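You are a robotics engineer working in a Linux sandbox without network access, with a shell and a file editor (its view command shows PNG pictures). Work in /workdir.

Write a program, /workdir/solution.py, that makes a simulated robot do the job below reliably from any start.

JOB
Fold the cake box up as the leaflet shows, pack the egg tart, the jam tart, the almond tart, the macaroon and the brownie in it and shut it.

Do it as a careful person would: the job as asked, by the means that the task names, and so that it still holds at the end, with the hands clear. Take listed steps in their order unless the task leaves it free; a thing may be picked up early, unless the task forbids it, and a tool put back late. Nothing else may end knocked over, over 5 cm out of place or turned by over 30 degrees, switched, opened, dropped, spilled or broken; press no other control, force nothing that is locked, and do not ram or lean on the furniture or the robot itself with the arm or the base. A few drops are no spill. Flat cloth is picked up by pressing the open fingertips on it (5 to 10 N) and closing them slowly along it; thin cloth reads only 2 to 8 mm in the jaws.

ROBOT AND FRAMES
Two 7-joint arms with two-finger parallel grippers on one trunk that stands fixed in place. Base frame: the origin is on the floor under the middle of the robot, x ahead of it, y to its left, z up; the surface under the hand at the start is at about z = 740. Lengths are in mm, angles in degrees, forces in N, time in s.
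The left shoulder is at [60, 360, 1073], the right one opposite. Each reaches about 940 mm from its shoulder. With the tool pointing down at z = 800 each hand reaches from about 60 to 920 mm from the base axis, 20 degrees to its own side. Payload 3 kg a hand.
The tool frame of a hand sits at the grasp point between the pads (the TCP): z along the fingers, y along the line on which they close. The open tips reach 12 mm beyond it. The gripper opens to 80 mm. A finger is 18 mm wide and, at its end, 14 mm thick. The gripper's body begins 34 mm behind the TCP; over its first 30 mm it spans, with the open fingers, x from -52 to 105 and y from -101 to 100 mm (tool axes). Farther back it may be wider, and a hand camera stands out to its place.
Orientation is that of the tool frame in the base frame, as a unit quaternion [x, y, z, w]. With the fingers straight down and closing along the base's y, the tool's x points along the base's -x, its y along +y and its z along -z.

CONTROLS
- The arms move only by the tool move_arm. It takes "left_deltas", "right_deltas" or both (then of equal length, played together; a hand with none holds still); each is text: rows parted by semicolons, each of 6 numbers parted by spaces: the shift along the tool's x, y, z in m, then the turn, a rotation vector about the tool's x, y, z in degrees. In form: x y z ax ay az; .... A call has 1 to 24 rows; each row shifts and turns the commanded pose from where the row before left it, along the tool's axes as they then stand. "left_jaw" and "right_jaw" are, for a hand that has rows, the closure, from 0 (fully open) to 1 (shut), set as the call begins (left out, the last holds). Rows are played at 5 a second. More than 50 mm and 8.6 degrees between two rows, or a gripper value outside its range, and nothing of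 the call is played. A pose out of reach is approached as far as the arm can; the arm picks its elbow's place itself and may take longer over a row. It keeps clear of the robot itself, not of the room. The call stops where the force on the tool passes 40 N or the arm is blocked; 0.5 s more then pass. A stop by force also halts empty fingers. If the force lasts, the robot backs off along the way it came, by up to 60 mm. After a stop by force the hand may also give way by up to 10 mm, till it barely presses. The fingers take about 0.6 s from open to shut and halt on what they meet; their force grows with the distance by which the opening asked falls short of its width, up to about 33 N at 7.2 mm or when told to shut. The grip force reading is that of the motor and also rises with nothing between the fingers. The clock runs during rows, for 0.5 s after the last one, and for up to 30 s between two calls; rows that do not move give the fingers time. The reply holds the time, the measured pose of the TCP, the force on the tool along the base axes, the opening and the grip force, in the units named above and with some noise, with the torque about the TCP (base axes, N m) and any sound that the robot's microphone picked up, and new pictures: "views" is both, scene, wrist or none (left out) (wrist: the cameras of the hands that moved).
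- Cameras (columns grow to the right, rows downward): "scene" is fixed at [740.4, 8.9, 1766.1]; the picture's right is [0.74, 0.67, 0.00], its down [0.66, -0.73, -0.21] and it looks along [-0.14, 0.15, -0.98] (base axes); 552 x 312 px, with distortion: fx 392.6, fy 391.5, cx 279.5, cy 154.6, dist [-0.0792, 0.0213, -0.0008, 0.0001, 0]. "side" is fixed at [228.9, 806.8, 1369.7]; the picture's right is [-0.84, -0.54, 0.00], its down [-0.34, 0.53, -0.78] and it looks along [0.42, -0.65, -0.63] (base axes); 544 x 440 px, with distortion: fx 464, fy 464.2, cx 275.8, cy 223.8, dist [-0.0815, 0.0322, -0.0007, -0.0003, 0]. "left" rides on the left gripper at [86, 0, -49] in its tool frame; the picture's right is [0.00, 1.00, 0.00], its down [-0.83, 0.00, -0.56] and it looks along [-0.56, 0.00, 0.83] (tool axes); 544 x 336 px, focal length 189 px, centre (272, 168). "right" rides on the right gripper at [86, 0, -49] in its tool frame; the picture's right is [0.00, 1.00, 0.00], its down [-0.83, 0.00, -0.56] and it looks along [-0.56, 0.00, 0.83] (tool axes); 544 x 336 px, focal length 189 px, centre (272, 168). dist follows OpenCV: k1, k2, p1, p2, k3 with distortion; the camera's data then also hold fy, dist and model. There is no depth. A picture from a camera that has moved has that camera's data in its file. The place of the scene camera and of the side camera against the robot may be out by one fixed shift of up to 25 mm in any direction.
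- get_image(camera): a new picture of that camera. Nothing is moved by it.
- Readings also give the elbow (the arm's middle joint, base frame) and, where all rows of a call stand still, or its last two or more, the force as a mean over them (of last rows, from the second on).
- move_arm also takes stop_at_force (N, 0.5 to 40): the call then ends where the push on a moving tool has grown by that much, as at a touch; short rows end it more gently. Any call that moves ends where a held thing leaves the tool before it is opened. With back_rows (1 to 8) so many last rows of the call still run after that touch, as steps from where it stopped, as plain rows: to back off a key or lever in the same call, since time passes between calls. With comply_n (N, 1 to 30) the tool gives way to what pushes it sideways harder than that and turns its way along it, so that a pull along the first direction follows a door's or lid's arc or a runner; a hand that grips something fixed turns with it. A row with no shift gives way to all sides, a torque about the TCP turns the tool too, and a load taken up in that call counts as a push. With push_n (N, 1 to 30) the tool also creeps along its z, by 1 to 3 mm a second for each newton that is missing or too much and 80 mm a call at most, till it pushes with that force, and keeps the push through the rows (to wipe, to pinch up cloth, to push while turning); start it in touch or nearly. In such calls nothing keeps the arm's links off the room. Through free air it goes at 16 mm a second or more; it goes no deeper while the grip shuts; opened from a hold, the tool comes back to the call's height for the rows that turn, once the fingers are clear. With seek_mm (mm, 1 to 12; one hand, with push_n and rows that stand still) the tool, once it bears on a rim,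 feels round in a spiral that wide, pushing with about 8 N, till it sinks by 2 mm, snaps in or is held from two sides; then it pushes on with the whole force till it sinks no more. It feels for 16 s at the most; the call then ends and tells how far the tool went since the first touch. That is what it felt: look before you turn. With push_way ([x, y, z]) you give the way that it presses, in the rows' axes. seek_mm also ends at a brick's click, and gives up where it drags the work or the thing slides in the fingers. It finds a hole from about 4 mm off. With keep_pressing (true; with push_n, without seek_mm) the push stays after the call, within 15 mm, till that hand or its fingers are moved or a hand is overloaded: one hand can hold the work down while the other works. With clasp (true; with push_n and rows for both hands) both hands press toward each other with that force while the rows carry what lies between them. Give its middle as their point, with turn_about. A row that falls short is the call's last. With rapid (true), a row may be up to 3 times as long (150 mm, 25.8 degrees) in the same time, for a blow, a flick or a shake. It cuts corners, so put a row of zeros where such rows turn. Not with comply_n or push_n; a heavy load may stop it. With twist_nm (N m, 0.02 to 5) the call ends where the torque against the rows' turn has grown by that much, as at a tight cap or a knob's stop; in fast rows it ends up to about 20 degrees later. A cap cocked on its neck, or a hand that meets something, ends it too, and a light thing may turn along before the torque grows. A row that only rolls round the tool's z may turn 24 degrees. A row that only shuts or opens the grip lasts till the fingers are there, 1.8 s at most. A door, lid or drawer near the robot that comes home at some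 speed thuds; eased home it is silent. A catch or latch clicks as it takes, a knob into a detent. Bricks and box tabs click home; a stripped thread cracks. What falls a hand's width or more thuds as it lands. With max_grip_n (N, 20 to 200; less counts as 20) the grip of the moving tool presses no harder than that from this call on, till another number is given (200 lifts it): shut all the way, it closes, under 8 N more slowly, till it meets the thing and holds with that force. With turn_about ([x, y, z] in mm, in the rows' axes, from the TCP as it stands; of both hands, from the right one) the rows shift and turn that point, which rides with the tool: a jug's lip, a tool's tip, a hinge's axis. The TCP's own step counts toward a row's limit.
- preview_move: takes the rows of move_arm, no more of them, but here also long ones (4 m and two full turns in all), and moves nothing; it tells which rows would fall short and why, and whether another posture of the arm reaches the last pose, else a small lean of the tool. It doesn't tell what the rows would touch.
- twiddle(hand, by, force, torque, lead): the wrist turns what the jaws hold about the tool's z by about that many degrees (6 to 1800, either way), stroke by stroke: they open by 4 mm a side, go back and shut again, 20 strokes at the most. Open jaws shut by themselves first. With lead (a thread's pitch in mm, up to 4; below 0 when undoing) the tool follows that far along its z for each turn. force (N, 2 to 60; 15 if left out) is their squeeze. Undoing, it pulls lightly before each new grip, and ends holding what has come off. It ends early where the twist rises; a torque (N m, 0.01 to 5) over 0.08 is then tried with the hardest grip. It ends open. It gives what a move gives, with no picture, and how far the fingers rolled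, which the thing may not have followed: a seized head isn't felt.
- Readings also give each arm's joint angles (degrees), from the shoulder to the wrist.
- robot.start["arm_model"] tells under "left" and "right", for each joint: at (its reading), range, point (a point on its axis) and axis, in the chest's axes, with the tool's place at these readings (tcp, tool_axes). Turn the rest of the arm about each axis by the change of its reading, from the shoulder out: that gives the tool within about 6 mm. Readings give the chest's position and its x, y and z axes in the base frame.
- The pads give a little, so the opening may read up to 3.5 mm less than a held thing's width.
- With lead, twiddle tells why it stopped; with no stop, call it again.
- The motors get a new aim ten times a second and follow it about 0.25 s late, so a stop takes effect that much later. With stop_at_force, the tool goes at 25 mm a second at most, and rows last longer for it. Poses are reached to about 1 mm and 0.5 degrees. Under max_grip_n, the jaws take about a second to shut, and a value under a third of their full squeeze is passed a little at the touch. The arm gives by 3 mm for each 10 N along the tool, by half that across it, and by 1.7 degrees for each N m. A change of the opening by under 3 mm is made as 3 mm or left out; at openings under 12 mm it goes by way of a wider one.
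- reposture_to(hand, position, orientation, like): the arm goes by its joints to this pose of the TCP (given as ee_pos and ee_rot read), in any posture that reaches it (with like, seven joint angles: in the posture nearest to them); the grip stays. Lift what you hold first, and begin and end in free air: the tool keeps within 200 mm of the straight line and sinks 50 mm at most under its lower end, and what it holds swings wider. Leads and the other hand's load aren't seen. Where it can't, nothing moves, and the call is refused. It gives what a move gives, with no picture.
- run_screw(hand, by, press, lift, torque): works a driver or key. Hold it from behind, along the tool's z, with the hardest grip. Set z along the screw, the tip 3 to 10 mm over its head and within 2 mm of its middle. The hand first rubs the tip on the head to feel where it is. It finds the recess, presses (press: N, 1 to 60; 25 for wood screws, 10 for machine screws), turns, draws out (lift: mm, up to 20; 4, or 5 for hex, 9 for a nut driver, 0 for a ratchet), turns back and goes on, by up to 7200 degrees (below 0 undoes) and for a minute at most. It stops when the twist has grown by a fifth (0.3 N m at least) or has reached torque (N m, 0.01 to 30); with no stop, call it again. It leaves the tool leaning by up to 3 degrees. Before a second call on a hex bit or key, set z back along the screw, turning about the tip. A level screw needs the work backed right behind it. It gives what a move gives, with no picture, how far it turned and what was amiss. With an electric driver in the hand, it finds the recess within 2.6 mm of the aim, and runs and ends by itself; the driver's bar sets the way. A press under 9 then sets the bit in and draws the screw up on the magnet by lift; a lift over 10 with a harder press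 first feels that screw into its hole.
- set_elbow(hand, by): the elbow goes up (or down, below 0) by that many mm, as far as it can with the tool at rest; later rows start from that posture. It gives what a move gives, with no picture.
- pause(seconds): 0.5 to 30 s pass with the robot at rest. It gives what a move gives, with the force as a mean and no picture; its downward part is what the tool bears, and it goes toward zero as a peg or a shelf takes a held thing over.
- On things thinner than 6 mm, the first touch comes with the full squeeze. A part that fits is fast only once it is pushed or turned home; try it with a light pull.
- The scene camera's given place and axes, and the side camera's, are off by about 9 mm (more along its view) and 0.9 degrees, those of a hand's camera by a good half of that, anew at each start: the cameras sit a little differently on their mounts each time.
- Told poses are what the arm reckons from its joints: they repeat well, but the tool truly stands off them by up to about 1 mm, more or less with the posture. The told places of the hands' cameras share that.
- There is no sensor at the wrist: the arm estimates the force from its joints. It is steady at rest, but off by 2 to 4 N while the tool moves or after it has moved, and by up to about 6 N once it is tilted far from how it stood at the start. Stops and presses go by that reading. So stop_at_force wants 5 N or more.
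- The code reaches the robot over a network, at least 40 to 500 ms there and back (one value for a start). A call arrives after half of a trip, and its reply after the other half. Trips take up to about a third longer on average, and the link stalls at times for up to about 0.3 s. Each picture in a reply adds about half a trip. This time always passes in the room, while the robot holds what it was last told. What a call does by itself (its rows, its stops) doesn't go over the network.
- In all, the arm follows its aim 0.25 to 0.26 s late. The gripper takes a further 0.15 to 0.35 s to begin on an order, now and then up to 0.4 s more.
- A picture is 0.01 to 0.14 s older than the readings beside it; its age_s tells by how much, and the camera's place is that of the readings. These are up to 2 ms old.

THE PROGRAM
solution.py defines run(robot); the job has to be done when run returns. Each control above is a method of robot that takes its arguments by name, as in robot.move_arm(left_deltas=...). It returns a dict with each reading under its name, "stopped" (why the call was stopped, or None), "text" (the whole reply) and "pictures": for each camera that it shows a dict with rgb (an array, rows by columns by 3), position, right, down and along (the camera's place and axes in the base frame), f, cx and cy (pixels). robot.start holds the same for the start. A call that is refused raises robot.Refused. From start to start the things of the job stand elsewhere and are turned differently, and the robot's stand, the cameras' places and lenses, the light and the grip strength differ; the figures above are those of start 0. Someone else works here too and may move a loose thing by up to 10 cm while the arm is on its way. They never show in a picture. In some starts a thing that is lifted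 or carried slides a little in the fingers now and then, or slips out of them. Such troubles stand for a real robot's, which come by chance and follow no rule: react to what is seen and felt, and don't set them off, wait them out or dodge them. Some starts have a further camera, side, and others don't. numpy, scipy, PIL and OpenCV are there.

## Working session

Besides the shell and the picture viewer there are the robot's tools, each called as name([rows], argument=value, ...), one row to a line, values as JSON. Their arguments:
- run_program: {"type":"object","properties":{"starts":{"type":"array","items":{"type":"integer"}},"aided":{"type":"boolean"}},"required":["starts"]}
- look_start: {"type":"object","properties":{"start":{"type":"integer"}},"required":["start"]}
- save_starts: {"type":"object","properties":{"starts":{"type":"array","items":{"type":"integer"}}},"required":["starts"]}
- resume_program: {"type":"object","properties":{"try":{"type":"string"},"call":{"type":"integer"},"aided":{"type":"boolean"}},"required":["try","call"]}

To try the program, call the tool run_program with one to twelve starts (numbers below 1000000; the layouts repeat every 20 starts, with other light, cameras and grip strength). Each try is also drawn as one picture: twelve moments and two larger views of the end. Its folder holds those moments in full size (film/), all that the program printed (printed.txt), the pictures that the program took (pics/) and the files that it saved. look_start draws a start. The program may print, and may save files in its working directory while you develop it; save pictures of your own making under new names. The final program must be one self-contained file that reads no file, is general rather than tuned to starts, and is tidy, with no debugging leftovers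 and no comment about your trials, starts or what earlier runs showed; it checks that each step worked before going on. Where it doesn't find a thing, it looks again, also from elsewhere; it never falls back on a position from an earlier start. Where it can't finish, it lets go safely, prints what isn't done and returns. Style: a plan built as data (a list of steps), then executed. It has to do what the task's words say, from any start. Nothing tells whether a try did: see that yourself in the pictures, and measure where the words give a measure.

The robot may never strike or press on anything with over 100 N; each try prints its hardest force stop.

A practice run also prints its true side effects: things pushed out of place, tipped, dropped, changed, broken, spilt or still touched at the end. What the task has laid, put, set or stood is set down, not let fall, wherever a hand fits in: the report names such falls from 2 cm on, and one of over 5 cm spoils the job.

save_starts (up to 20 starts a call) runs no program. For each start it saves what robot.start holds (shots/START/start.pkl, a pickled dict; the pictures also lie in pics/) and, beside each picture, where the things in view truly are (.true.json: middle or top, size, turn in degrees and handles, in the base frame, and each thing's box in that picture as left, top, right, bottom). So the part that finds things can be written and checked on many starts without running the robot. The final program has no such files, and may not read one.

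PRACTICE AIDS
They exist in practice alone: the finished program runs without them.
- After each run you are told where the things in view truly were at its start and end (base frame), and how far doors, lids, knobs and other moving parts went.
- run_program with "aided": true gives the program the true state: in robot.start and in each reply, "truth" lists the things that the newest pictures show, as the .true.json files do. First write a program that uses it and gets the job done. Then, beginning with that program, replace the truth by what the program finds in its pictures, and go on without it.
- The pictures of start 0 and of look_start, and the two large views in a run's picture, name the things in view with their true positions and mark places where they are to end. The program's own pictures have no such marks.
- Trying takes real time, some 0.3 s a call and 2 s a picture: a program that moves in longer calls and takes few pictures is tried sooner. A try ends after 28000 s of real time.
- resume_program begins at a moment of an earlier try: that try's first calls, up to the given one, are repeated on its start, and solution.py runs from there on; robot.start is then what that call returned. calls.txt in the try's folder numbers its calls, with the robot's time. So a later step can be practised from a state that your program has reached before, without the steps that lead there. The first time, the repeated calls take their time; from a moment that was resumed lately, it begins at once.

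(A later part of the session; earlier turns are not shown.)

```bash
cd /workdir && sed -n 1,400p src/f_job.py
```

```text
# ---------------------------------------------------------------- the job

PLACE = {"x": 8, "y": 8, "yaw": 3}
SPRUNG = dict(zip(FRONT, (50.0, 53.0, 15.0)))
LOCKED = dict(zip(FRONT + SIDES + EARS[:2], (89.0, 82.0, 98.0, 90.0, 90.0, 90.0, 90.0)))
SPRING_BACK = 0.575
# From the box's middle to the nearest pastry: for the flat blank, for a hand at its front, for the tray
BLANK_GAP, WORK_GAP, PACK_GAP = 275, 300, 170

# crease: (how far it is bent at first, how far at most, lowest, wanted and highest angle of rest)
Bend = namedtuple("Bend", "first most low wanted high")
BENDS = {
    **dict.fromkeys(SIDES, Bend(162, 168, 81, 85, 97)),
    **dict.fromkeys(["left front ear", "right front ear"], Bend(163, 182, 77, 83, 100)),
    **dict.fromkeys(["left back ear", "right back ear"], Bend(176, 186, 84, 88, 100)),
    **dict.fromkeys(["left lid wing", "right lid wing"], Bend(162, 176, 89, 94, 110)),
    "lid flap": Bend(120, 150, 60, 68, 85),
}

# After work on a crease: where along the box to look, and the ranges of the hinges that have moved
LYING = {"back wall": (0, 24), "lid": (0, 24)}
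SIGHTS = {
    "left side": (0, {"left side": (0, 110)}),
    "right side": (0, {"left side": (60, 110), "right side": (0, 110)}),
    **{ear: (0, {ear: (0, 120)}) for ear in EARS},
    "back wall": (210, {"back wall": (0, 60), "lid": (0, 48)}),
    **{name: (FOLDS[name].hinge[1] - 25, {**LYING, name: (0, 120)}) for name in LID[2:]},
}

# Keys of lid_sweep. Near its hinge, the push on the lid also keeps the back wall upright;
# once that hinge has been bent it gives easily, and the push has to move there sooner.
FIRST_SWING = [(14, 14, 155, 70), (25, 38, 152, 66), (48, 68, 148, 64), (60, 89, 130, 70),
               (70, 105, 80, 68), (80, 118, 45, 60), (90, 132, 42, 52), (90, 145, 60, 46),
               (90, 155, 110, 44)]
LATER_SWING = [(14, 14, 155, 70), (25, 38, 152, 66), (32, 70, 148, 66), (34, 92, 140, 70),
               (36, 99, 100, 70), (44, 103, 60, 68), (57, 109, 32, 62), (72, 118, 18, 55),
               (86, 128, 28, 52), (90, 136, 42, 50), (90, 145, 60, 46), (90, 155, 110, 44)]


def carried_by(hinge):
    """The panels that turn with a hinge."""
    return [hinge] + [name for child in HINGES if MODEL[child].parent == hinge
                      for name in carried_by(child)]


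class Job:
    def __init__(self, robot):
        self.arms = Arms(robot)
        self.box = dict.fromkeys(["yaw", *HINGES, *MOUNT["left"], *MOUNT["right"]], 0.0)
        self.box.update(zip("xy", np.mean([aim.p for aim in self.arms.aim.values()], axis=0)), z=TABLE)
        self.edge = self.board_side = None
        self.pastries = {}  # the foot point of each pastry that is not yet packed
        self.packed = {}
        self.bent = {}  # how far each crease was last bent
        self.locked = False
        self.pinching = {}  # for a hand that holds a wall: its height when the box is on the table
        self.taken_from = None  # the right hand's pose when it gripped the pastry that it holds

    # ------------------------------------------------------------ moving in the box frame

    def go(self, hand, *poses, **manner):
        p, R = frame_of(self.box)
        self.arms.move(hand, [Pose(p + R @ pose.p, R @ pose.R) for pose in poses], **manner)

    def in_box_frame(self, pose):
        p, R = frame_of(self.box)
        return Pose(R.T @ (pose.p - p), R.T @ pose.R)

    def at(self, hand):
        return self.in_box_frame(self.arms.aim[hand])

    def travel(self, hand, pose, opening=None):
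        """Go to the pose over the top of the tray."""
        over = [at_height(each, CLEAR_HEIGHT) for each in (self.at(hand), pose)
                if each.p[2] < CLEAR_HEIGHT]
        self.go(hand, *over, pose, opening=opening)

    def park(self, hand, distance=235):
        side = SIDE_OF[hand]
        place = Pose(vec(0, distance * side, 190), attitude(side * Y, side * Y, 15))
        if np.linalg.norm(self.at(hand).p - place.p) > 25:
            self.travel(hand, place)
        self.arms.rest(hand)

    def pressed(self, hand, pose, depth):
        """The pose that presses straight down, at about 2 N a mm, as the arm gives."""
        outward = unit((pose.p - self.in_box_frame(Pose(SHOULDER[hand], pose.R)).p) * (1, 1, 0))
        return shifted(pose, -depth * (Z + 0.25 * outward))

    def bear_down(self, hand, pose):
        """Come slowly to press on something; the jolt of the first touch may stop the arm once."""
        try:
            self.go(hand, pose, step=1.6, swivel=2)
        except Trouble:
            self.go(hand, pose, step=0.8, swivel=1)

    def pinch(self, hand, side, y, lean=20):
        """Take hold of a side wall from above."""
        toward = SIDE_OF[hand] * Y
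        grip = Pose(vec(side * 86.5, y, PINCH_HEIGHT), attitude(toward, toward, lean))
        self.travel(hand, drawn_back(grip, 45), opening=54)
        self.go(hand, grip, step=12)
        self.pinching[hand] = PINCH_HEIGHT
        self.go(hand, grip, grip, grip, grip, opening=0)
        self.check_pinch(hand)

    def check_pinch(self, hand):
        if self.arms.opening(hand) < HALF_CARD:
            del self.pinching[hand]
            raise Trouble("the wall is not in the fingers")

    def heave(self, hand, height):
        """Hold the pinched wall this far above the table; below 0, press it down."""
        if height <= 0 and self.at(hand).p[2] > self.pinching[hand] + 3:
            self.set_down(hand, self.at(hand))
        self.go(hand, at_height(self.at(hand), self.pinching[hand] + height), step=6)
        self.check_pinch(hand)

    def set_down(self, hand, grip):
        """Lower the pinched box; it meets the table early if it has slid in the fingers."""
        self.check_pinch(hand)
        self.go(hand, at_height(grip, self.pinching[hand]), step=5, swivel=2, touch=14)
        self.pinching[hand] = self.at(hand).p[2]
        if self.arms.reply["stopped"]:
            self.go(hand, at_height(grip, self.pinching[hand]), step=5, swivel=2)

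    def slide(self, hand, x, y, yaw=0):
        """Slide the box by its pinched wall."""
        self.heave(hand, 1)
        grip = self.at(hand)
        self.box.update(x=x, y=y, yaw=yaw)
        self.go(hand, grip, step=10, swivel=2)

    def unpinch(self, hand):
        del self.pinching[hand]
        self.go(hand, self.at(hand), opening=40)
        self.go(hand, drawn_back(self.at(hand), 60), step=20)

    def let_go(self):
        """Put down what is held and take both hands clear."""
        for hand in ("right", "left"):
            for move in (self.release, self.park):
                with suppress(Trouble, self.arms.robot.Refused):
                    move(hand)

    def release(self, hand):
        if hand in self.pinching:
            with suppress(Trouble):
                self.heave(hand, 0)
        if hand in self.pinching:
            self.unpinch(hand)
        elif hand == "right" and self.taken_from:
            place, self.taken_from = self.taken_from, None
            self.travel(hand, shifted(place, 30 * Z))
            self.go(hand, place, step=9)
            self.release(hand)
        elif self.at(hand).p[2] < CLEAR_HEIGHT:
            opening = self.arms.opening(hand)
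            self.go(hand, self.at(hand), opening=min(opening + 20, 80) if opening > 10 else None)
            self.go(hand, drawn_back(self.at(hand), 70), step=12)

    # ------------------------------------------------------------ looking

    def picture(self, hand, x, y, z, camera=-X):
        self.travel(hand, Pose(vec(x, y, z), attitude(camera)))
        self.arms.rest(hand)
        return self.arms.view(hand)

    def look(self, y=0, moved=(), hand="left", unsure=()):
        """Find the box again; moved gives the range in which each of some hinges may now stand."""
        loose = {name for hinge in moved for name in carried_by(hinge)}
        known = [name for name in PANELS if name not in unsure]
        steady = card([name for name in known if name not in loose])
        nearest = vec(max(-45, 395 - self.box["x"]), y, self.headroom(y))
        for offset in (vec(0, 0, 0), vec(-30, 20 * SIDE_OF[hand], 70), vec(20, 0, 110)):
            # One picture cannot tell a steep wall from a shallow one on the same line of sight.
            views = [self.picture(hand, *(nearest + offset + x * X)) for x in (0, 100)[:1 + bool(moved)]]
            for lost in (False, True):
                box = dict(self.box)
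                if lost:
                    search_place(box, views[0], steady, 120, 30)
                fit(box, views, steady, PLACE, (10, 6, 3, 2))
                for hinges in self.search_order(moved):
                    ranges = {h: np.arange(moved[h][0], moved[h][1] + 1, 3.0 * len(hinges))
                              for h in hinges}
                    search_values(box, views, card(carried_by(hinges[0])), ranges, 1.5 * len(hinges))
                bent = {h: 4 for h in HINGES
                        if (box[h] != 0 or h in moved) and not (self.locked and h in LOCKED)}
                fit(box, views, card(known), {**PLACE, **bent}, (5, 3, 2, 2))
                if agreement(box, views, card(known), least=100) > 0.6:
                    self.box = box
                    return views[0]
        raise Trouble("the box is not to be made out")

    def look_at(self, name):
        self.look(*SIGHTS[name])

    def look_at_sides(self):
        self.look(0, dict.fromkeys(SIDES, (30, 110)))

    @staticmethod
    def search_order(moved):
        """The moved hinges in groups: the back wall and the lid are searched together."""
        pair = ("back wall", "lid") if {"back wall", "lid"} <= set(moved) else ()
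        return [pair] * bool(pair) + [(hinge,) for hinge in moved if hinge not in pair]

    def headroom(self, y):
        """A height for the looking hand that is clear of the lid."""
        frames = panel_frames(self.box)
        points = np.vstack([frames[name].p + MODEL[name].points @ frames[name].R.T for name in LID])
        points = (points - frame_of(self.box).p) @ frame_of(self.box).R
        return max(165, np.max(points[np.abs(points[:, 1] - y) < 150, 2], initial=0) + 50)

    def find_blank(self):
        """Find the flat blank under the left hand, or else from further places."""
        blank = card(PANELS, outline_only=True)
        for place in (None, vec(480, 230, 1090), vec(600, 100, 1090), vec(450, 60, 1090)):
            if place is not None:
                self.arms.move("left", [Pose(place, attitude(-X))])
            view = self.arms.view("left")
            box = {**self.box, "x": view.tool.p[0] + 60, "y": view.tool.p[1] - 60, "yaw": 0.0}
            search_place(box, view, card(PANELS), 240, 40)
            fit(box, [view], blank, {**PLACE, **mount_errors("left")}, (12, 8, 4, 2))
            if agreement(box, [view], blank, least=100) > 0.6:
                self.box.update({key: box[key] for key in PLACE})
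                return
        raise Trouble("the blank is not to be seen")

    def survey(self):
        """Calibrate both hand cameras on the blank; find the table's edge and the pastries."""
        self.find_blank()
        self.park("right")
        left = [self.picture("left", *place) for place in
                ((-40, 150, 230, Y), (-60, 80, 230, -X), (-40, 30, 230, -Y))]
        self.park("left")
        right = [self.picture("right", *place) for place in ((-70, -170, 210, -Y), (-80, -160, 190, -X))]
        blank = card(PANELS, outline_only=True)
        fit(self.box, left + right, blank, {**PLACE, **mount_errors("left"), **mount_errors("right")},
            (16, 12, 8, 4, 2, 2))
        if min(agreement(self.box, views, blank) for views in (left, right)) < 0.65:
            raise Trouble("the pictures of the blank do not agree")
        self.edge = find_table_edge(self.box, left[::2])
        self.find_board()
        self.park("right")

    def find_board(self):
        for x, y, z in ((-130, -260, 270), (-220, -260, 300), (-30, -260, 270), (-130, -380, 300)):
            place = vec(self.box["x"] + x, self.box["y"] + y, TABLE + z)
            self.travel("right", self.in_box_frame(Pose(place, attitude(-X))))
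            around = vec(place[0] + 90, place[1], BOARD)
            found = find_pastries(self.box, self.arms.view("right"), PASTRIES, around, 240)
            if len(found) > len(self.pastries):
                self.pastries = {name: frame_of(pastry).p for name, pastry in found.items()}
            if len(found) == len(PASTRIES):
                break
        if len(self.pastries) < 3:
            raise Trouble("the pastries are not to be seen")
        middle = np.mean(list(self.pastries.values()), axis=0)
        self.pastries = {name: self.pastries.get(name, middle) for name in PASTRIES}
        self.board_side = max(foot[1] for foot in self.pastries.values())

    # ------------------------------------------------------------ creases

    def next_bend(self, name):
        """How far to bend this crease now, or None if it rests where it should."""
        bend, rest = BENDS[name], self.box[name]
        if rest > bend.high:
            raise Trouble(f"the {name} stands at {rest:.0f} degrees")
        if rest >= bend.low:
            return None
        if rest < 0.65 * bend.wanted or name not in self.bent:
            return bend.first
        return min(self.bent[name] + (bend.wanted - rest) / SPRING_BACK, bend.most)

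    def stand_fork(self, hand, fold, lean, opening, depth):
        lever = (opening / 2 + FINGER * (lean > 0)) * cos(lean) - TIP * sin(lean)
        return self.pressed(hand, fork(fold, lean + 0.0032 * depth * lever, opening), depth)

    def drive_over(self, hand, fold, start, top):
        """With the fork standing and wide open, bend the flap to the top angle and let it back."""
        lean_now, opening = fork_setting(fold, start)[0], 80
        for angle in (*np.arange(start, top), top):
            lean, wanted = fork_setting(fold, angle)
            if opening - wanted >= 3.3 or abs(lean - lean_now) > 3 or angle == top:
                lean_now, opening = lean, wanted if opening - wanted >= 3.1 else opening
                self.go(hand, self.stand_fork(hand, fold, lean, opening, 8.5),
                        opening=opening, step=8, swivel=4)
        self.go(hand, self.stand_fork(hand, fold, lean_now, opening, 4), step=3)
        for angle in np.linspace(top, SPRING_BACK * top - 14, 5)[1:]:
            lean, opening = fork_setting(fold, angle)
            self.go(hand, self.stand_fork(hand, fold, lean, opening, 4), opening=opening, step=12)
        self.go(hand, *(shifted(self.at(hand), z * Z) for z in (4, 8, 14, 30, 55, 80)))

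    def lift_hooked(self, hand, fold, top):
        """The outer finger is under the flap's edge: stand the fork up and bend the flap."""
        self.go(hand, hook(fold, fold.hinge - (fold.length - 8.5) * fold.inward + 23 * Z, -10),
                step=3, swivel=3)
        self.bear_down(hand, self.stand_fork(hand, fold, -2, 80, 8))
        self.drive_over(hand, fold, fold.leans[0][0] + 3, top)

    def bend_further(self, name, top):
        """Come down astride a flap that already stands, and bend it further."""
        fold = FOLDS[name]
        start = max(self.box[name] - 12, 45)
        lean = fork_setting(fold, start)[0]
        self.travel("left", shifted(fork(fold, lean, 80), 55 * Z - 6 * fold.inward), opening=80)
        self.go("left", shifted(fork(fold, lean, 80), 8 * Z - 6 * fold.inward), step=15)
        self.bear_down("left", self.stand_fork("left", fold, lean, 80, 10))
        self.drive_over("left", fold, start, top)

    def settle(self, name, bend):
        """Call bend with a growing top angle until the crease rests where it should."""
        for _ in range(3):
            top = self.next_bend(name)
            if top is None or top == self.bent.get(name) == BENDS[name].most:
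                break
            bend(top)
            self.bent[name] = top
        if self.next_bend(name) and self.box[name] < BENDS[name].low - 9:
            raise Trouble(f"the {name} springs back to {self.box[name]:.0f} degrees")

    # ------------------------------------------------------------ the sides

    def place(self, gap):
        """The x, y and yaw of the box this far from the pastries, within reach of both arms."""
        y = max(self.board_side + gap, 110)
        x = np.clip(640 - 0.4 * y, self.edge + 100, self.edge + 170)
        stretch = np.linalg.norm((vec(x, y, TABLE) - SHOULDER["right"]))
        return x, y, -np.clip((stretch - 750) / 4, 0, 24)

    def drag_to_edge(self, point):
        """Drag the blank by the fingertips until this point of it is just short of the table's edge."""
        for _ in range(5):
            p, R = frame_of(self.box)
            dx = self.edge + 14 - 9 * abs(R[0, 1]) - (p + R @ point)[0]
            dy = self.place(BLANK_GAP)[1] - p[1]
            if -5 < dx < 4 and abs(dy) < 15:
                return
            way = np.array([(np.clip(dx, -abs(dy), 0), dy, 0), (dx, dy, 0)]) @ R / 0.94
            press = tips_at(vec(0, 65, 2 * HALF_CARD - 5), attitude(Y))
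            self.travel("left", shifted(press, 13 * Z), opening=0)
            self.bear_down("left", press)
            self.go("left", *(shifted(press, each) for each in way), step=10)
            self.go("left", shifted(self.at("left"), 20 * Z), step=7)
            self.box.update(x=p[0] + dx, y=p[1] + dy)
            self.look(60)
        raise Trouble("the blank does not follow the fingers")

    def fold_left_side(self, name):
        """Let the side jut out over the table's edge and hook it from below."""
        if self.box[name] > 50:
            return
        hand, other, fold = "right", "left", FOLDS[name]
        if np.linalg.norm(vec(self.edge + 100, self.place(BLANK_GAP)[1], TABLE) - SHOULDER[hand]) > 820:
            hand, other, fold = other, hand, fold._replace(hinge=fold.hinge * X, camera=Y)
        self.drag_to_edge(fold.hinge)
        rim = fold.hinge - fold.length * fold.inward - 5.5 * Z
        self.park(other)
        self.travel(hand, shifted(hook(fold, rim - 9 * X, -20), 30 * Z), opening=80)
        self.go(hand, hook(fold, rim - 9 * X, -20), hook(fold, rim + 7 * X, -20), step=7)
        for lean in (-19, -2):
            self.bear_down(hand, self.stand_fork(hand, fold, lean, 80, 10))
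        self.drive_over(hand, fold, 23, fold.leans[-1][0])
        self.park("right")
        self.look_at(name)
        if self.box[name] < 55:
            raise Trouble("the left side is not up")

    def fold_right_side(self, name):
        """Tip the blank over the table's edge, so that a finger gets under the far side."""
        overhang = 40
        if self.box[name] > 42:
            return
        self.park("left")
        self.pinch("right", -1, -20)
        self.slide("right", self.edge + 86.5 - overhang, self.place(BLANK_GAP)[1])
        self.box["left side"] = 90.0
        self.look(230)
        fold, grip = FOLDS[name], self.at("right")
        pivot = vec(self.edge - self.box["x"], 0, 0)
        rim = Pose(fold.hinge + (fold.length - 6) * X, grip.R)
        lever = rim.p[0] + 6 - pivot[0]
        high, low = np.degrees(46 / lever), np.degrees(28 / lever)
        under = hook(fold, swung(rim, pivot, -Y, low).p, -28)
        self.travel("left", shifted(under, 25 * X + 70 * Z), opening=80)
        self.go("right", swung(shifted(grip, -Z), pivot, -Y, high), step=3, swivel=3)
        self.go("left", shifted(under, 25 * X), step=15)
        self.go("left", under, step=6)
        self.go("right", swung(shifted(grip, -Z), pivot, -Y, low - 1), step=3, swivel=3)
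        self.unpinch("right")
        self.park("right")
        self.lift_hooked("left", fold, fold.leans[-1][0])
        self.look_at(name)
        if self.box[name] <= 42:
            raise Trouble("the right side is not up")

    def move_to_work(self):
        place = self.place(WORK_GAP)
        self.park("left")
```

```bash
cd /workdir && sed -n 400,790p src/f_job.py
```

```text
        self.park("left")
        self.pinch("right", -1, -20)
        self.slide("right", *place)
        self.unpinch("right")
        self.park("right")
        self.look_at_sides()
        self.check_place(place)

    def check_place(self, place):
        if np.linalg.norm(frame_of(self.box).p[:2] - place[:2]) > 15:
            raise Trouble("the box did not come along")

    def set_side_upright(self, name):
        """The right hand holds the opposite wall, the left one pushes this one over."""
        side = -1 if "left" in name else 1

        def bend(top):
            self.park("left")
            self.pinch("right", -side, -58, lean=25)
            self.heave("right", -7)
            start = self.box[name] - 14
            self.travel("left", shifted(at_side(side, start), 35 * Z), opening=0)
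            self.go("left", at_side(side, start), step=12)
            self.go("left", *(at_side(side, angle) for angle in (*np.arange(start, top, 6), top, top)))
            self.go("left", *(at_side(side, angle) for angle in np.linspace(top, 78, 9)[1:]),
                    *(shifted(at_side(side, 78), z * Z) for z in (12, 35, 65)))
            self.unpinch("right")
            self.park("right")
            self.look_at_sides()
        self.settle(name, bend)

    # ------------------------------------------------------------ the ears and the front

    def fold_ear(self, name):
        """One hand holds the side wall, the other sweeps the ear round."""
        side, end = -1 if "left" in name else 1, -1 if "front" in name else 1
        worker, holder = ("right", "left") if end < 0 else ("left", "right")

        def bend(top):
            self.park(worker)
            self.pinch(holder, side, 70 if end < 0 else -58)
            self.heave(holder, -3)
            start = self.box[name] - 35
            self.travel(worker, shifted(at_ear(side, end, start, gap=8), 30 * Z), opening=0)
            self.go(worker, at_ear(side, end, start, gap=8), step=15)
            self.go(worker, *(at_ear(side, end, angle) for angle in (*np.arange(start, top, 10), top, top)))
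            self.go(worker, *(at_ear(side, end, angle) for angle in np.linspace(top, 100, 6)[1:]),
                    *(shifted(at_ear(side, end, 100), z * Z) for z in (10, 25, 50, 75)))
            if worker == "right":
                self.park("right")
            self.unpinch(holder)
            self.park("right")
            self.look_at(name)
        self.settle(name, bend)

    def raise_front(self):
        """Raise the front wall and roll its top and the inner wall over, without locking them."""
        x, R = -62, attitude(Y, -Y, 45)
        self.park("right")
        self.pinch("left", -1, 35)
        self.slide("left", *self.place(WORK_GAP)[:2])
        self.heave("left", 65)
        self.travel("right", tips_at(vec(x, -218, 54), R), opening=0)
        self.go("right", tips_at(vec(x, -203, 30), R), tips_at(vec(x, -182, 19), R), step=8)
        self.heave("left", -6)
        self.go("right", *(under_panel(-1, FRONT_HINGE + x * X, angle, 80, min(37 + 0.4 * angle, 50))
                           for angle in np.arange(20, 89, 4)))
        top = vec(x, -89, 50)
        for first, last in ((90, 185), (185, 205), (205, 225)):
            self.go("right", *(under_panel(-1, top + 0.2 * (angle - 90) * X, angle, 36,
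                                           np.interp(angle, (90, 220), (50, 35)))
                               for angle in np.arange(first, last + 1, 5)))
            if self.arms.push("right") > 15:
                break
        self.go("right", *(under_panel(-1, top + 22 * X, angle, 40, 45)
                           for angle in np.linspace(last - 15, 100, 8)))
        self.go("right", shifted(self.at("right"), vec(0, -70, 30)), step=15)
        self.park("right")
        self.unpinch("left")
        view = self.look_at_front()
        if front_lies_flat(self.box, view):
            raise Trouble("the front wall is not up")

    def look_at_front(self):
        """The front's white panels are hard to tell apart, but the slots show if it is locked."""
        self.locked = False
        self.box.update(SPRUNG)
        view = self.look(unsure=FRONT + EARS[:2])
        if not slots_open(self.box, view):
            self.locked = True
            self.box.update(LOCKED)
        return view

    def move_to_pastries(self):
        place = self.place(PACK_GAP)
        self.park("right", 235 + self.box["y"] - place[1])
        self.pinch("left", -1, 35)
        self.slide("left", *place)
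        self.unpinch("left")
        self.look_at_front()
        self.check_place(place)

    def lock_front(self):
        """Press the inner wall down and squeeze it against the front wall: the tabs click in."""
        wall, elevation = SPRUNG["front wall"], sum(SPRUNG.values())
        self.park("right")
        # Held upright, the side wall stops the front wall before it can lever the ears inward.
        self.pinch("left", -1, 62, lean=30)
        self.heave("left", -6)
        y, z = on_inner_wall(wall, elevation)
        self.travel("right", astride_front(y - 8, z + 40, 54), opening=54)
        self.go("right", astride_front(y - 8, z + 6, 54), step=15)
        self.go("right", *(astride_front(*on_inner_wall(*stage), 54)
                           for stage in np.linspace((wall, elevation), (87, 190), 6)), step=5)
        for dip in (22, 35, 47, 58, 68, 78):
            y, z = -84.8 + 39.5 * cos(dip - 2), 49.5 - 39.5 * sin(dip - 2)
            self.go("right", astride_front(y, z, y + 93.5), opening=y + 93.5, step=3)
        self.go("right", *[astride_front(-83, 12, 8)] * 3, opening=0)
        for _ in range(4):
            # The tabs scrape over the base: rocking the hand eases them along.
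            if self.arms.opening("right") > 12.5:
                self.go("right", astride_front(-94, 15, 0), step=2)
                self.go("right", astride_front(-88.3, 10, 0), step=2)
        for depth in (6, 9, 12):
            # The palm presses on the wall's top while the jaws move the tabs over their slots.
            home = self.pressed("right", astride_front(-88.3, 7, 0), depth)
            self.go("right", self.at("right"), self.at("right"), opening=16)
            self.go("right", home, step=3)
            self.go("right", home, home, home, home, opening=0)
            if self.arms.clicks >= 2:
                break
        self.go("right", home, home, opening=30)
        self.go("right", astride_front(-88.3, 12, 0), astride_front(-88.3, 70, 0), step=15)
        self.park("right")
        self.unpinch("left")
        self.look_at_front()
        if not self.locked or self.arms.clicks < 2:
            raise Trouble("the tabs are not in their slots")

    # ------------------------------------------------------------ the back wall and the lid

    def hold_tray(self):
        if self.pinching.get("right", 0) > PINCH_HEIGHT + 4:
            self.unpinch("right")
        if "right" not in self.pinching:
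            self.park("left")
            self.pinch("right", -1, -25)
            self.heave("right", -5)

    def raise_back(self, name):
        """Lift the tray, set it down with the lid on the left fingers, and sweep the lid up."""
        if self.box[name] > 20:
            return
        self.hold_tray()
        entry = tips_at(vec(-50, 341, 9), attitude(-Y, Y, 50))
        self.travel("left", shifted(entry, vec(0, 42, 30)), opening=0)
        self.heave("right", 54)
        self.go("left", shifted(entry, vec(0, 25, 5)), entry, step=9)
        self.heave("right", -6)
        self.go("left", *lid_sweep(-50, [
            (2, 4, 195, 50), (18, 33, 192, 55), (28, 66, 188, 62), (28, 92, 175, 70),
            (32, 97, 110, 70), (42, 102, 60, 68), (56, 108, 32, 62), (72, 118, 14, 55),
            (84, 120, 0, 50), (91, 100, -6, 50), (70, 100, 10, 60), (45, 90, 60, 70),
            (35, 75, 170, 70), (20, 35, 235, 60)]))
        self.go("left", shifted(self.at("left"), 110 * Z))
        self.box.update({name: 36.0, "lid": 22.0})
        self.look_at(name)
        if self.box[name] < 15:
            raise Trouble("the back wall is not up")

    def hook_lid_flap(self, name, top):
        """Hook a wing or the flap while the lid is in the air, then fold it with the lid pinned."""
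        fold = FOLDS[name]
        rim = fold.hinge - fold.length * fold.inward
        roll = 11 if name == "left lid wing" else 0  # the wrist cannot lean far toward the robot
        under = hook(fold, rim + 8 * fold.inward + 22 * Z, roll - 25)
        way, foot = [shifted(under, -22 * fold.inward)], fold.hinge + 26 * fold.inward
        wall, elevation = self.box["back wall"], self.box["back wall"] + self.box["lid"]
        lying = inside_lid(foot, wall, elevation)[2] < 42
        if not lying:
            low = np.degrees(np.arcsin(35 / (foot - BACK_HINGE)[1]))
            way = [shifted(way[0], inside_lid(foot, *stage) - inside_lid(foot, low, low))
                   for stage in np.linspace((wall + 9, elevation + 17), (low, low), 11)]
        self.travel("left", shifted(way[0], 60 * Z), opening=80)
        if lying:
            self.heave("right", 0)
            grip = self.at("right")
            self.go("right", shifted(swung(grip, rim, Y, roll), 40 * Z), step=6, swivel=2)
        self.go("left", *way, step=12)
        self.go("left", under, step=5)
        if lying:
            self.set_down("right", grip)
            self.heave("right", -5)
        self.lift_hooked("left", fold, top)

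    def fold_lid_flap(self, name):
        def bend(top):
            self.hold_tray()
            if self.box[name] < 45:
                self.hook_lid_flap(name, top)
            else:
                self.bend_further(name, top)
            self.box.update({"back wall": 2.0, "lid": 4.0, name: SPRING_BACK * top})
            self.look_at(name)
        self.settle(name, bend)

    def inspect_tray(self):
        self.park("left")
        self.release("right")
        self.park("right")
        self.look(-20)
        self.park("left")

    # ------------------------------------------------------------ the pastries

    def over(self, foot, camera, height):
        """The right hand above a pastry; it leans a little where the arm is stretched."""
        back = (SHOULDER["right"] - foot) * (1, 1, 0)
        lean = np.clip((np.linalg.norm(back) - 778) / 3.2, 0, 15)
        return Pose(foot + (GRIP_HEIGHT + height) * Z, attitude(heading(camera), unit(back), lean))

    def from_middle(self, point):
        """How far the point is from the tray's middle, toward the nearest wall."""
        return np.abs(self.in_box_frame(Pose(point, np.eye(3))).p[:2]).max()

    def spot(self, name, view, around, span):
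        """The pastry in this view, standing on the board, on the table or in the box."""
        pastry = find_pastries(self.box, view, [name], around, span).get(name)
        if pastry:
            fit(pastry, [view], outline(name), {"x": 8, "y": 8, "z": 6, "yaw": 5}, (3, 2, 2))
            level = (TABLE + 2 * HALF_CARD if self.from_middle(frame_of(pastry).p) < 80
                     else BOARD if pastry["z"] > TABLE + 3 else TABLE)
            sight = frame_of(pastry).p + PASTRIES[name].height * Z - view.camera(pastry).p
            pastry.update(zip("xyz", frame_of(pastry).p + sight * (level - pastry["z"]) / sight[2]))
            fit(pastry, [view], outline(name), {"x": 5, "y": 5, "yaw": 5}, (3, 2))
        return pastry

    def find_again(self, name):
        """Look for the pastry where it was last seen, then from further off."""
        last = self.pastries[name]
        for offset, camera, span in (((0, 0, 100), 200, 110), ((0, 0, 200), 250, 200),
                                     ((-70, 90, 220), 180, 240), ((-40, -90, 220), 180, 240)):
            self.travel("right", self.in_box_frame(self.over(last + vec(*offset[:2], 0), camera, offset[2])))
            view = self.arms.view("right")
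            found = find_pastries(self.box, view, self.pastries, last, span, self.packed.values())
            self.pastries.update({each: frame_of(pastry).p for each, pastry in found.items()})
            pastry = name in found and self.spot(name, view, self.pastries[name], 9)
            if pastry:
                return pastry
        raise Trouble(f"the {name} is not to be seen")

    def grasp_heading(self, name, pastry):
        """The heading of the camera at which the fingers have the most room."""
        width, slot = PASTRIES[name].width, PASTRIES[name].slot[2] + self.box["yaw"]
        others = [foot for other, foot in {**self.pastries, **self.packed}.items() if other != name]

        def merit(camera):
            fingers = frame_of(pastry).p + np.outer((1, -1), heading(camera + 90)) * (width / 2 + 13)
            gaps = [np.linalg.norm(finger - foot) for finger in fingers for foot in others]
            gaps += [30 + abs(self.from_middle(finger) - 86.5) for finger in fingers]
            return min(*gaps, 52) - 0.03 * abs(camera - slot)
        if name == "brownie":
            return max((180 + wrap(pastry["yaw"], 90) + turns for turns in (0, 90)), key=merit)
        return max(np.arange(130, 310, 10), key=merit)

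    def check_held(self, name, before, tolerance):
        """A pastry that is still held looks as it did before, between the fingers."""
        seen = between_fingers(self.box, self.arms.view("right"), name)
        if difference(before, seen) > tolerance:
            self.taken_from = None
            raise Trouble(f"the {name} is not in the fingers")

    def pick(self, name):
        width, grip = PASTRIES[name].width, PASTRIES[name].grip
        pastry = self.find_again(name)
        for _ in range(4):
            foot, camera = frame_of(pastry).p, self.grasp_heading(name, pastry)
            self.arms.move("right", [self.over(foot, camera, 65)], opening=width + 12)
            self.arms.move("right", [self.over(foot, camera, 42)])
            pastry = self.spot(name, self.arms.view("right"), foot, 45) or self.find_again(name)
            self.pastries[name] = frame_of(pastry).p
            if np.linalg.norm(self.pastries[name] - foot) < 6:
                break
        else:
            raise Trouble(f"the {name} does not stay in one place")
        foot = self.pastries[name]
        if name == "brownie":
            camera += wrap(pastry["yaw"] - camera, 90)
        self.arms.move("right", [self.over(foot, camera, height) for height in (30, 0)], step=10)
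        self.arms.move("right", [self.over(foot, camera, 0)] * 4, opening=grip)
        self.taken_from = self.at("right")
        seen = between_fingers(self.box, self.arms.view("right"), name)
        self.arms.move("right", [self.over(foot, camera, height) for height in (3, 8, 16, 24)])
        self.check_held(name, seen, 0.3)
        return seen

    def pack(self, name):
        width, (x, y, camera) = PASTRIES[name].width, PASTRIES[name].slot
        down = Pose(vec(x, y, 2 * HALF_CARD + GRIP_HEIGHT + 1), attitude(heading(camera)))
        seen = self.pick(name)
        self.go("right", at_height(self.at("right"), 84), step=10)
        self.go("right", at_height(down, 84), step=20, swivel=6)
        self.check_held(name, seen, PASTRIES[name].sheen)
        self.go("right", shifted(down, 35 * Z), down, step=9)
        self.go("right", down, down, opening=width + 3)
        self.taken_from = None
        self.pastries[name] = frame_of(self.box).p + frame_of(self.box).R @ vec(x, y, 2 * HALF_CARD)
        self.go("right", *(shifted(down, z * Z) for z in (8, 18, 30, 55, 90)))
        pastry = self.spot(name, self.arms.view("right"), self.pastries[name], 30)
        if not pastry or np.linalg.norm(frame_of(pastry).p - self.pastries[name]) > 11:
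            raise Trouble(f"the {name} does not stand in its place")
        self.packed[name] = self.pastries.pop(name)

    # ------------------------------------------------------------ shutting

    def prop_lid(self, x):
        """Tip the tray about its front edge and set it down with the lid on the left fingers."""
        self.pinch("right", -1, -25, lean=8)
        grip, entry = self.at("right"), tips_at(vec(x, 290, 42), attitude(-Y, Y, 70))
        self.travel("left", shifted(entry, vec(0, 56, 6)), opening=0)
        self.go("right", swung(grip, vec(0, -93, 0), X, 10.5), step=3, swivel=2)
        self.go("left", entry, step=9)
        self.set_down("right", grip)
        self.unpinch("right")

    def swing_lid(self, x):
        """Swing the lid up and over, while the right fingertips pin the front wall."""
        self.prop_lid(x)
        R = attitude(Y, -Y, 65)  # lying this low, the hand is out of the flap's way
        pin = tips_at(vec(x, -88.5, 51.5) + 9 * R[:, 0], R)
        self.travel("right", shifted(pin, 8 * Z), opening=60)
        self.bear_down("right", self.pressed("right", pin, 8))
        self.go("left", *lid_sweep(x, LATER_SWING if "lid" in self.bent else FIRST_SWING))
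        self.bent["lid"] = 65
        self.go("right", shifted(pin, 3 * Z), step=4)
        self.go("right", drawn_back(self.at("right"), 70), step=20)
        self.park("right")

    def tuck_flap(self, x):
        """Push the flap back until the lid comes down without the flap's edge bearing on the wall."""
        R = attitude(-Y, -Y, 30)

        def corner_at(y, z):
            return tips_at(vec(0, y, z) + 9 * R[:, 0], R)
        self.go("right", corner_at(-170, 70), opening=0)
        self.go("left", *lid_sweep(x, [(90, 155, 110, 44), (90, 163, 110, 42)]), opening=0)
        free = self.arms.push("left")
        self.go("right", corner_at(-112, 78))
        self.go("right", corner_at(-100, 78), corner_at(-74, 65), step=4)
        self.go("left", *lid_sweep(x, [(90, 163, 110, 42), (90, 169, 110, 40)]), step=2)
        for y in (-68, -62, -56):
            if self.arms.push("left") < free + 7:
                break
            self.go("right", *[corner_at(y, 64)] * 2, step=2)
        jammed = self.arms.push("left") > free + 7
        self.go("right", corner_at(-90, 66), step=4)
        self.go("right", corner_at(-170, 90))
        if jammed:
            raise Trouble("the flap does not go in behind the front wall")

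    def shut(self):
        """Bring the lid down, tuck its flap in and press it home."""
        x = -12
        if self.box["back wall"] + self.box["lid"] < 120:
            self.swing_lid(x)
        self.tuck_flap(x)
        self.go("left", *lid_sweep(x, [(90, 169, 110, 40), (90, 181, 110, 40)]), step=3, touch=12)
        self.go("left", *(shifted(self.at("left"), z * Z) for z in (3, 6, 12, 25, 50)))
        self.park("right")
        self.measure_lid()
        if self.box["back wall"] + self.box["lid"] < 177:
            raise Trouble("the lid is not shut")

    def measure_lid(self):
        views = [self.picture("left", -45, y, 225) for y in (-55, 55)]
        self.park("left")
        elevation = lid_elevation(self.box, views)
        self.box.update({"back wall": min(elevation, 88), "lid": max(elevation - 88, 0)})

    def look_at_lid(self):
        self.measure_lid()
        self.look(-70, hand="right", unsure=LID)
        self.park("right")


def mount_errors(hand):
    return dict(zip(MOUNT[hand], (8, 8, 8, 1, 1, 1)))
```

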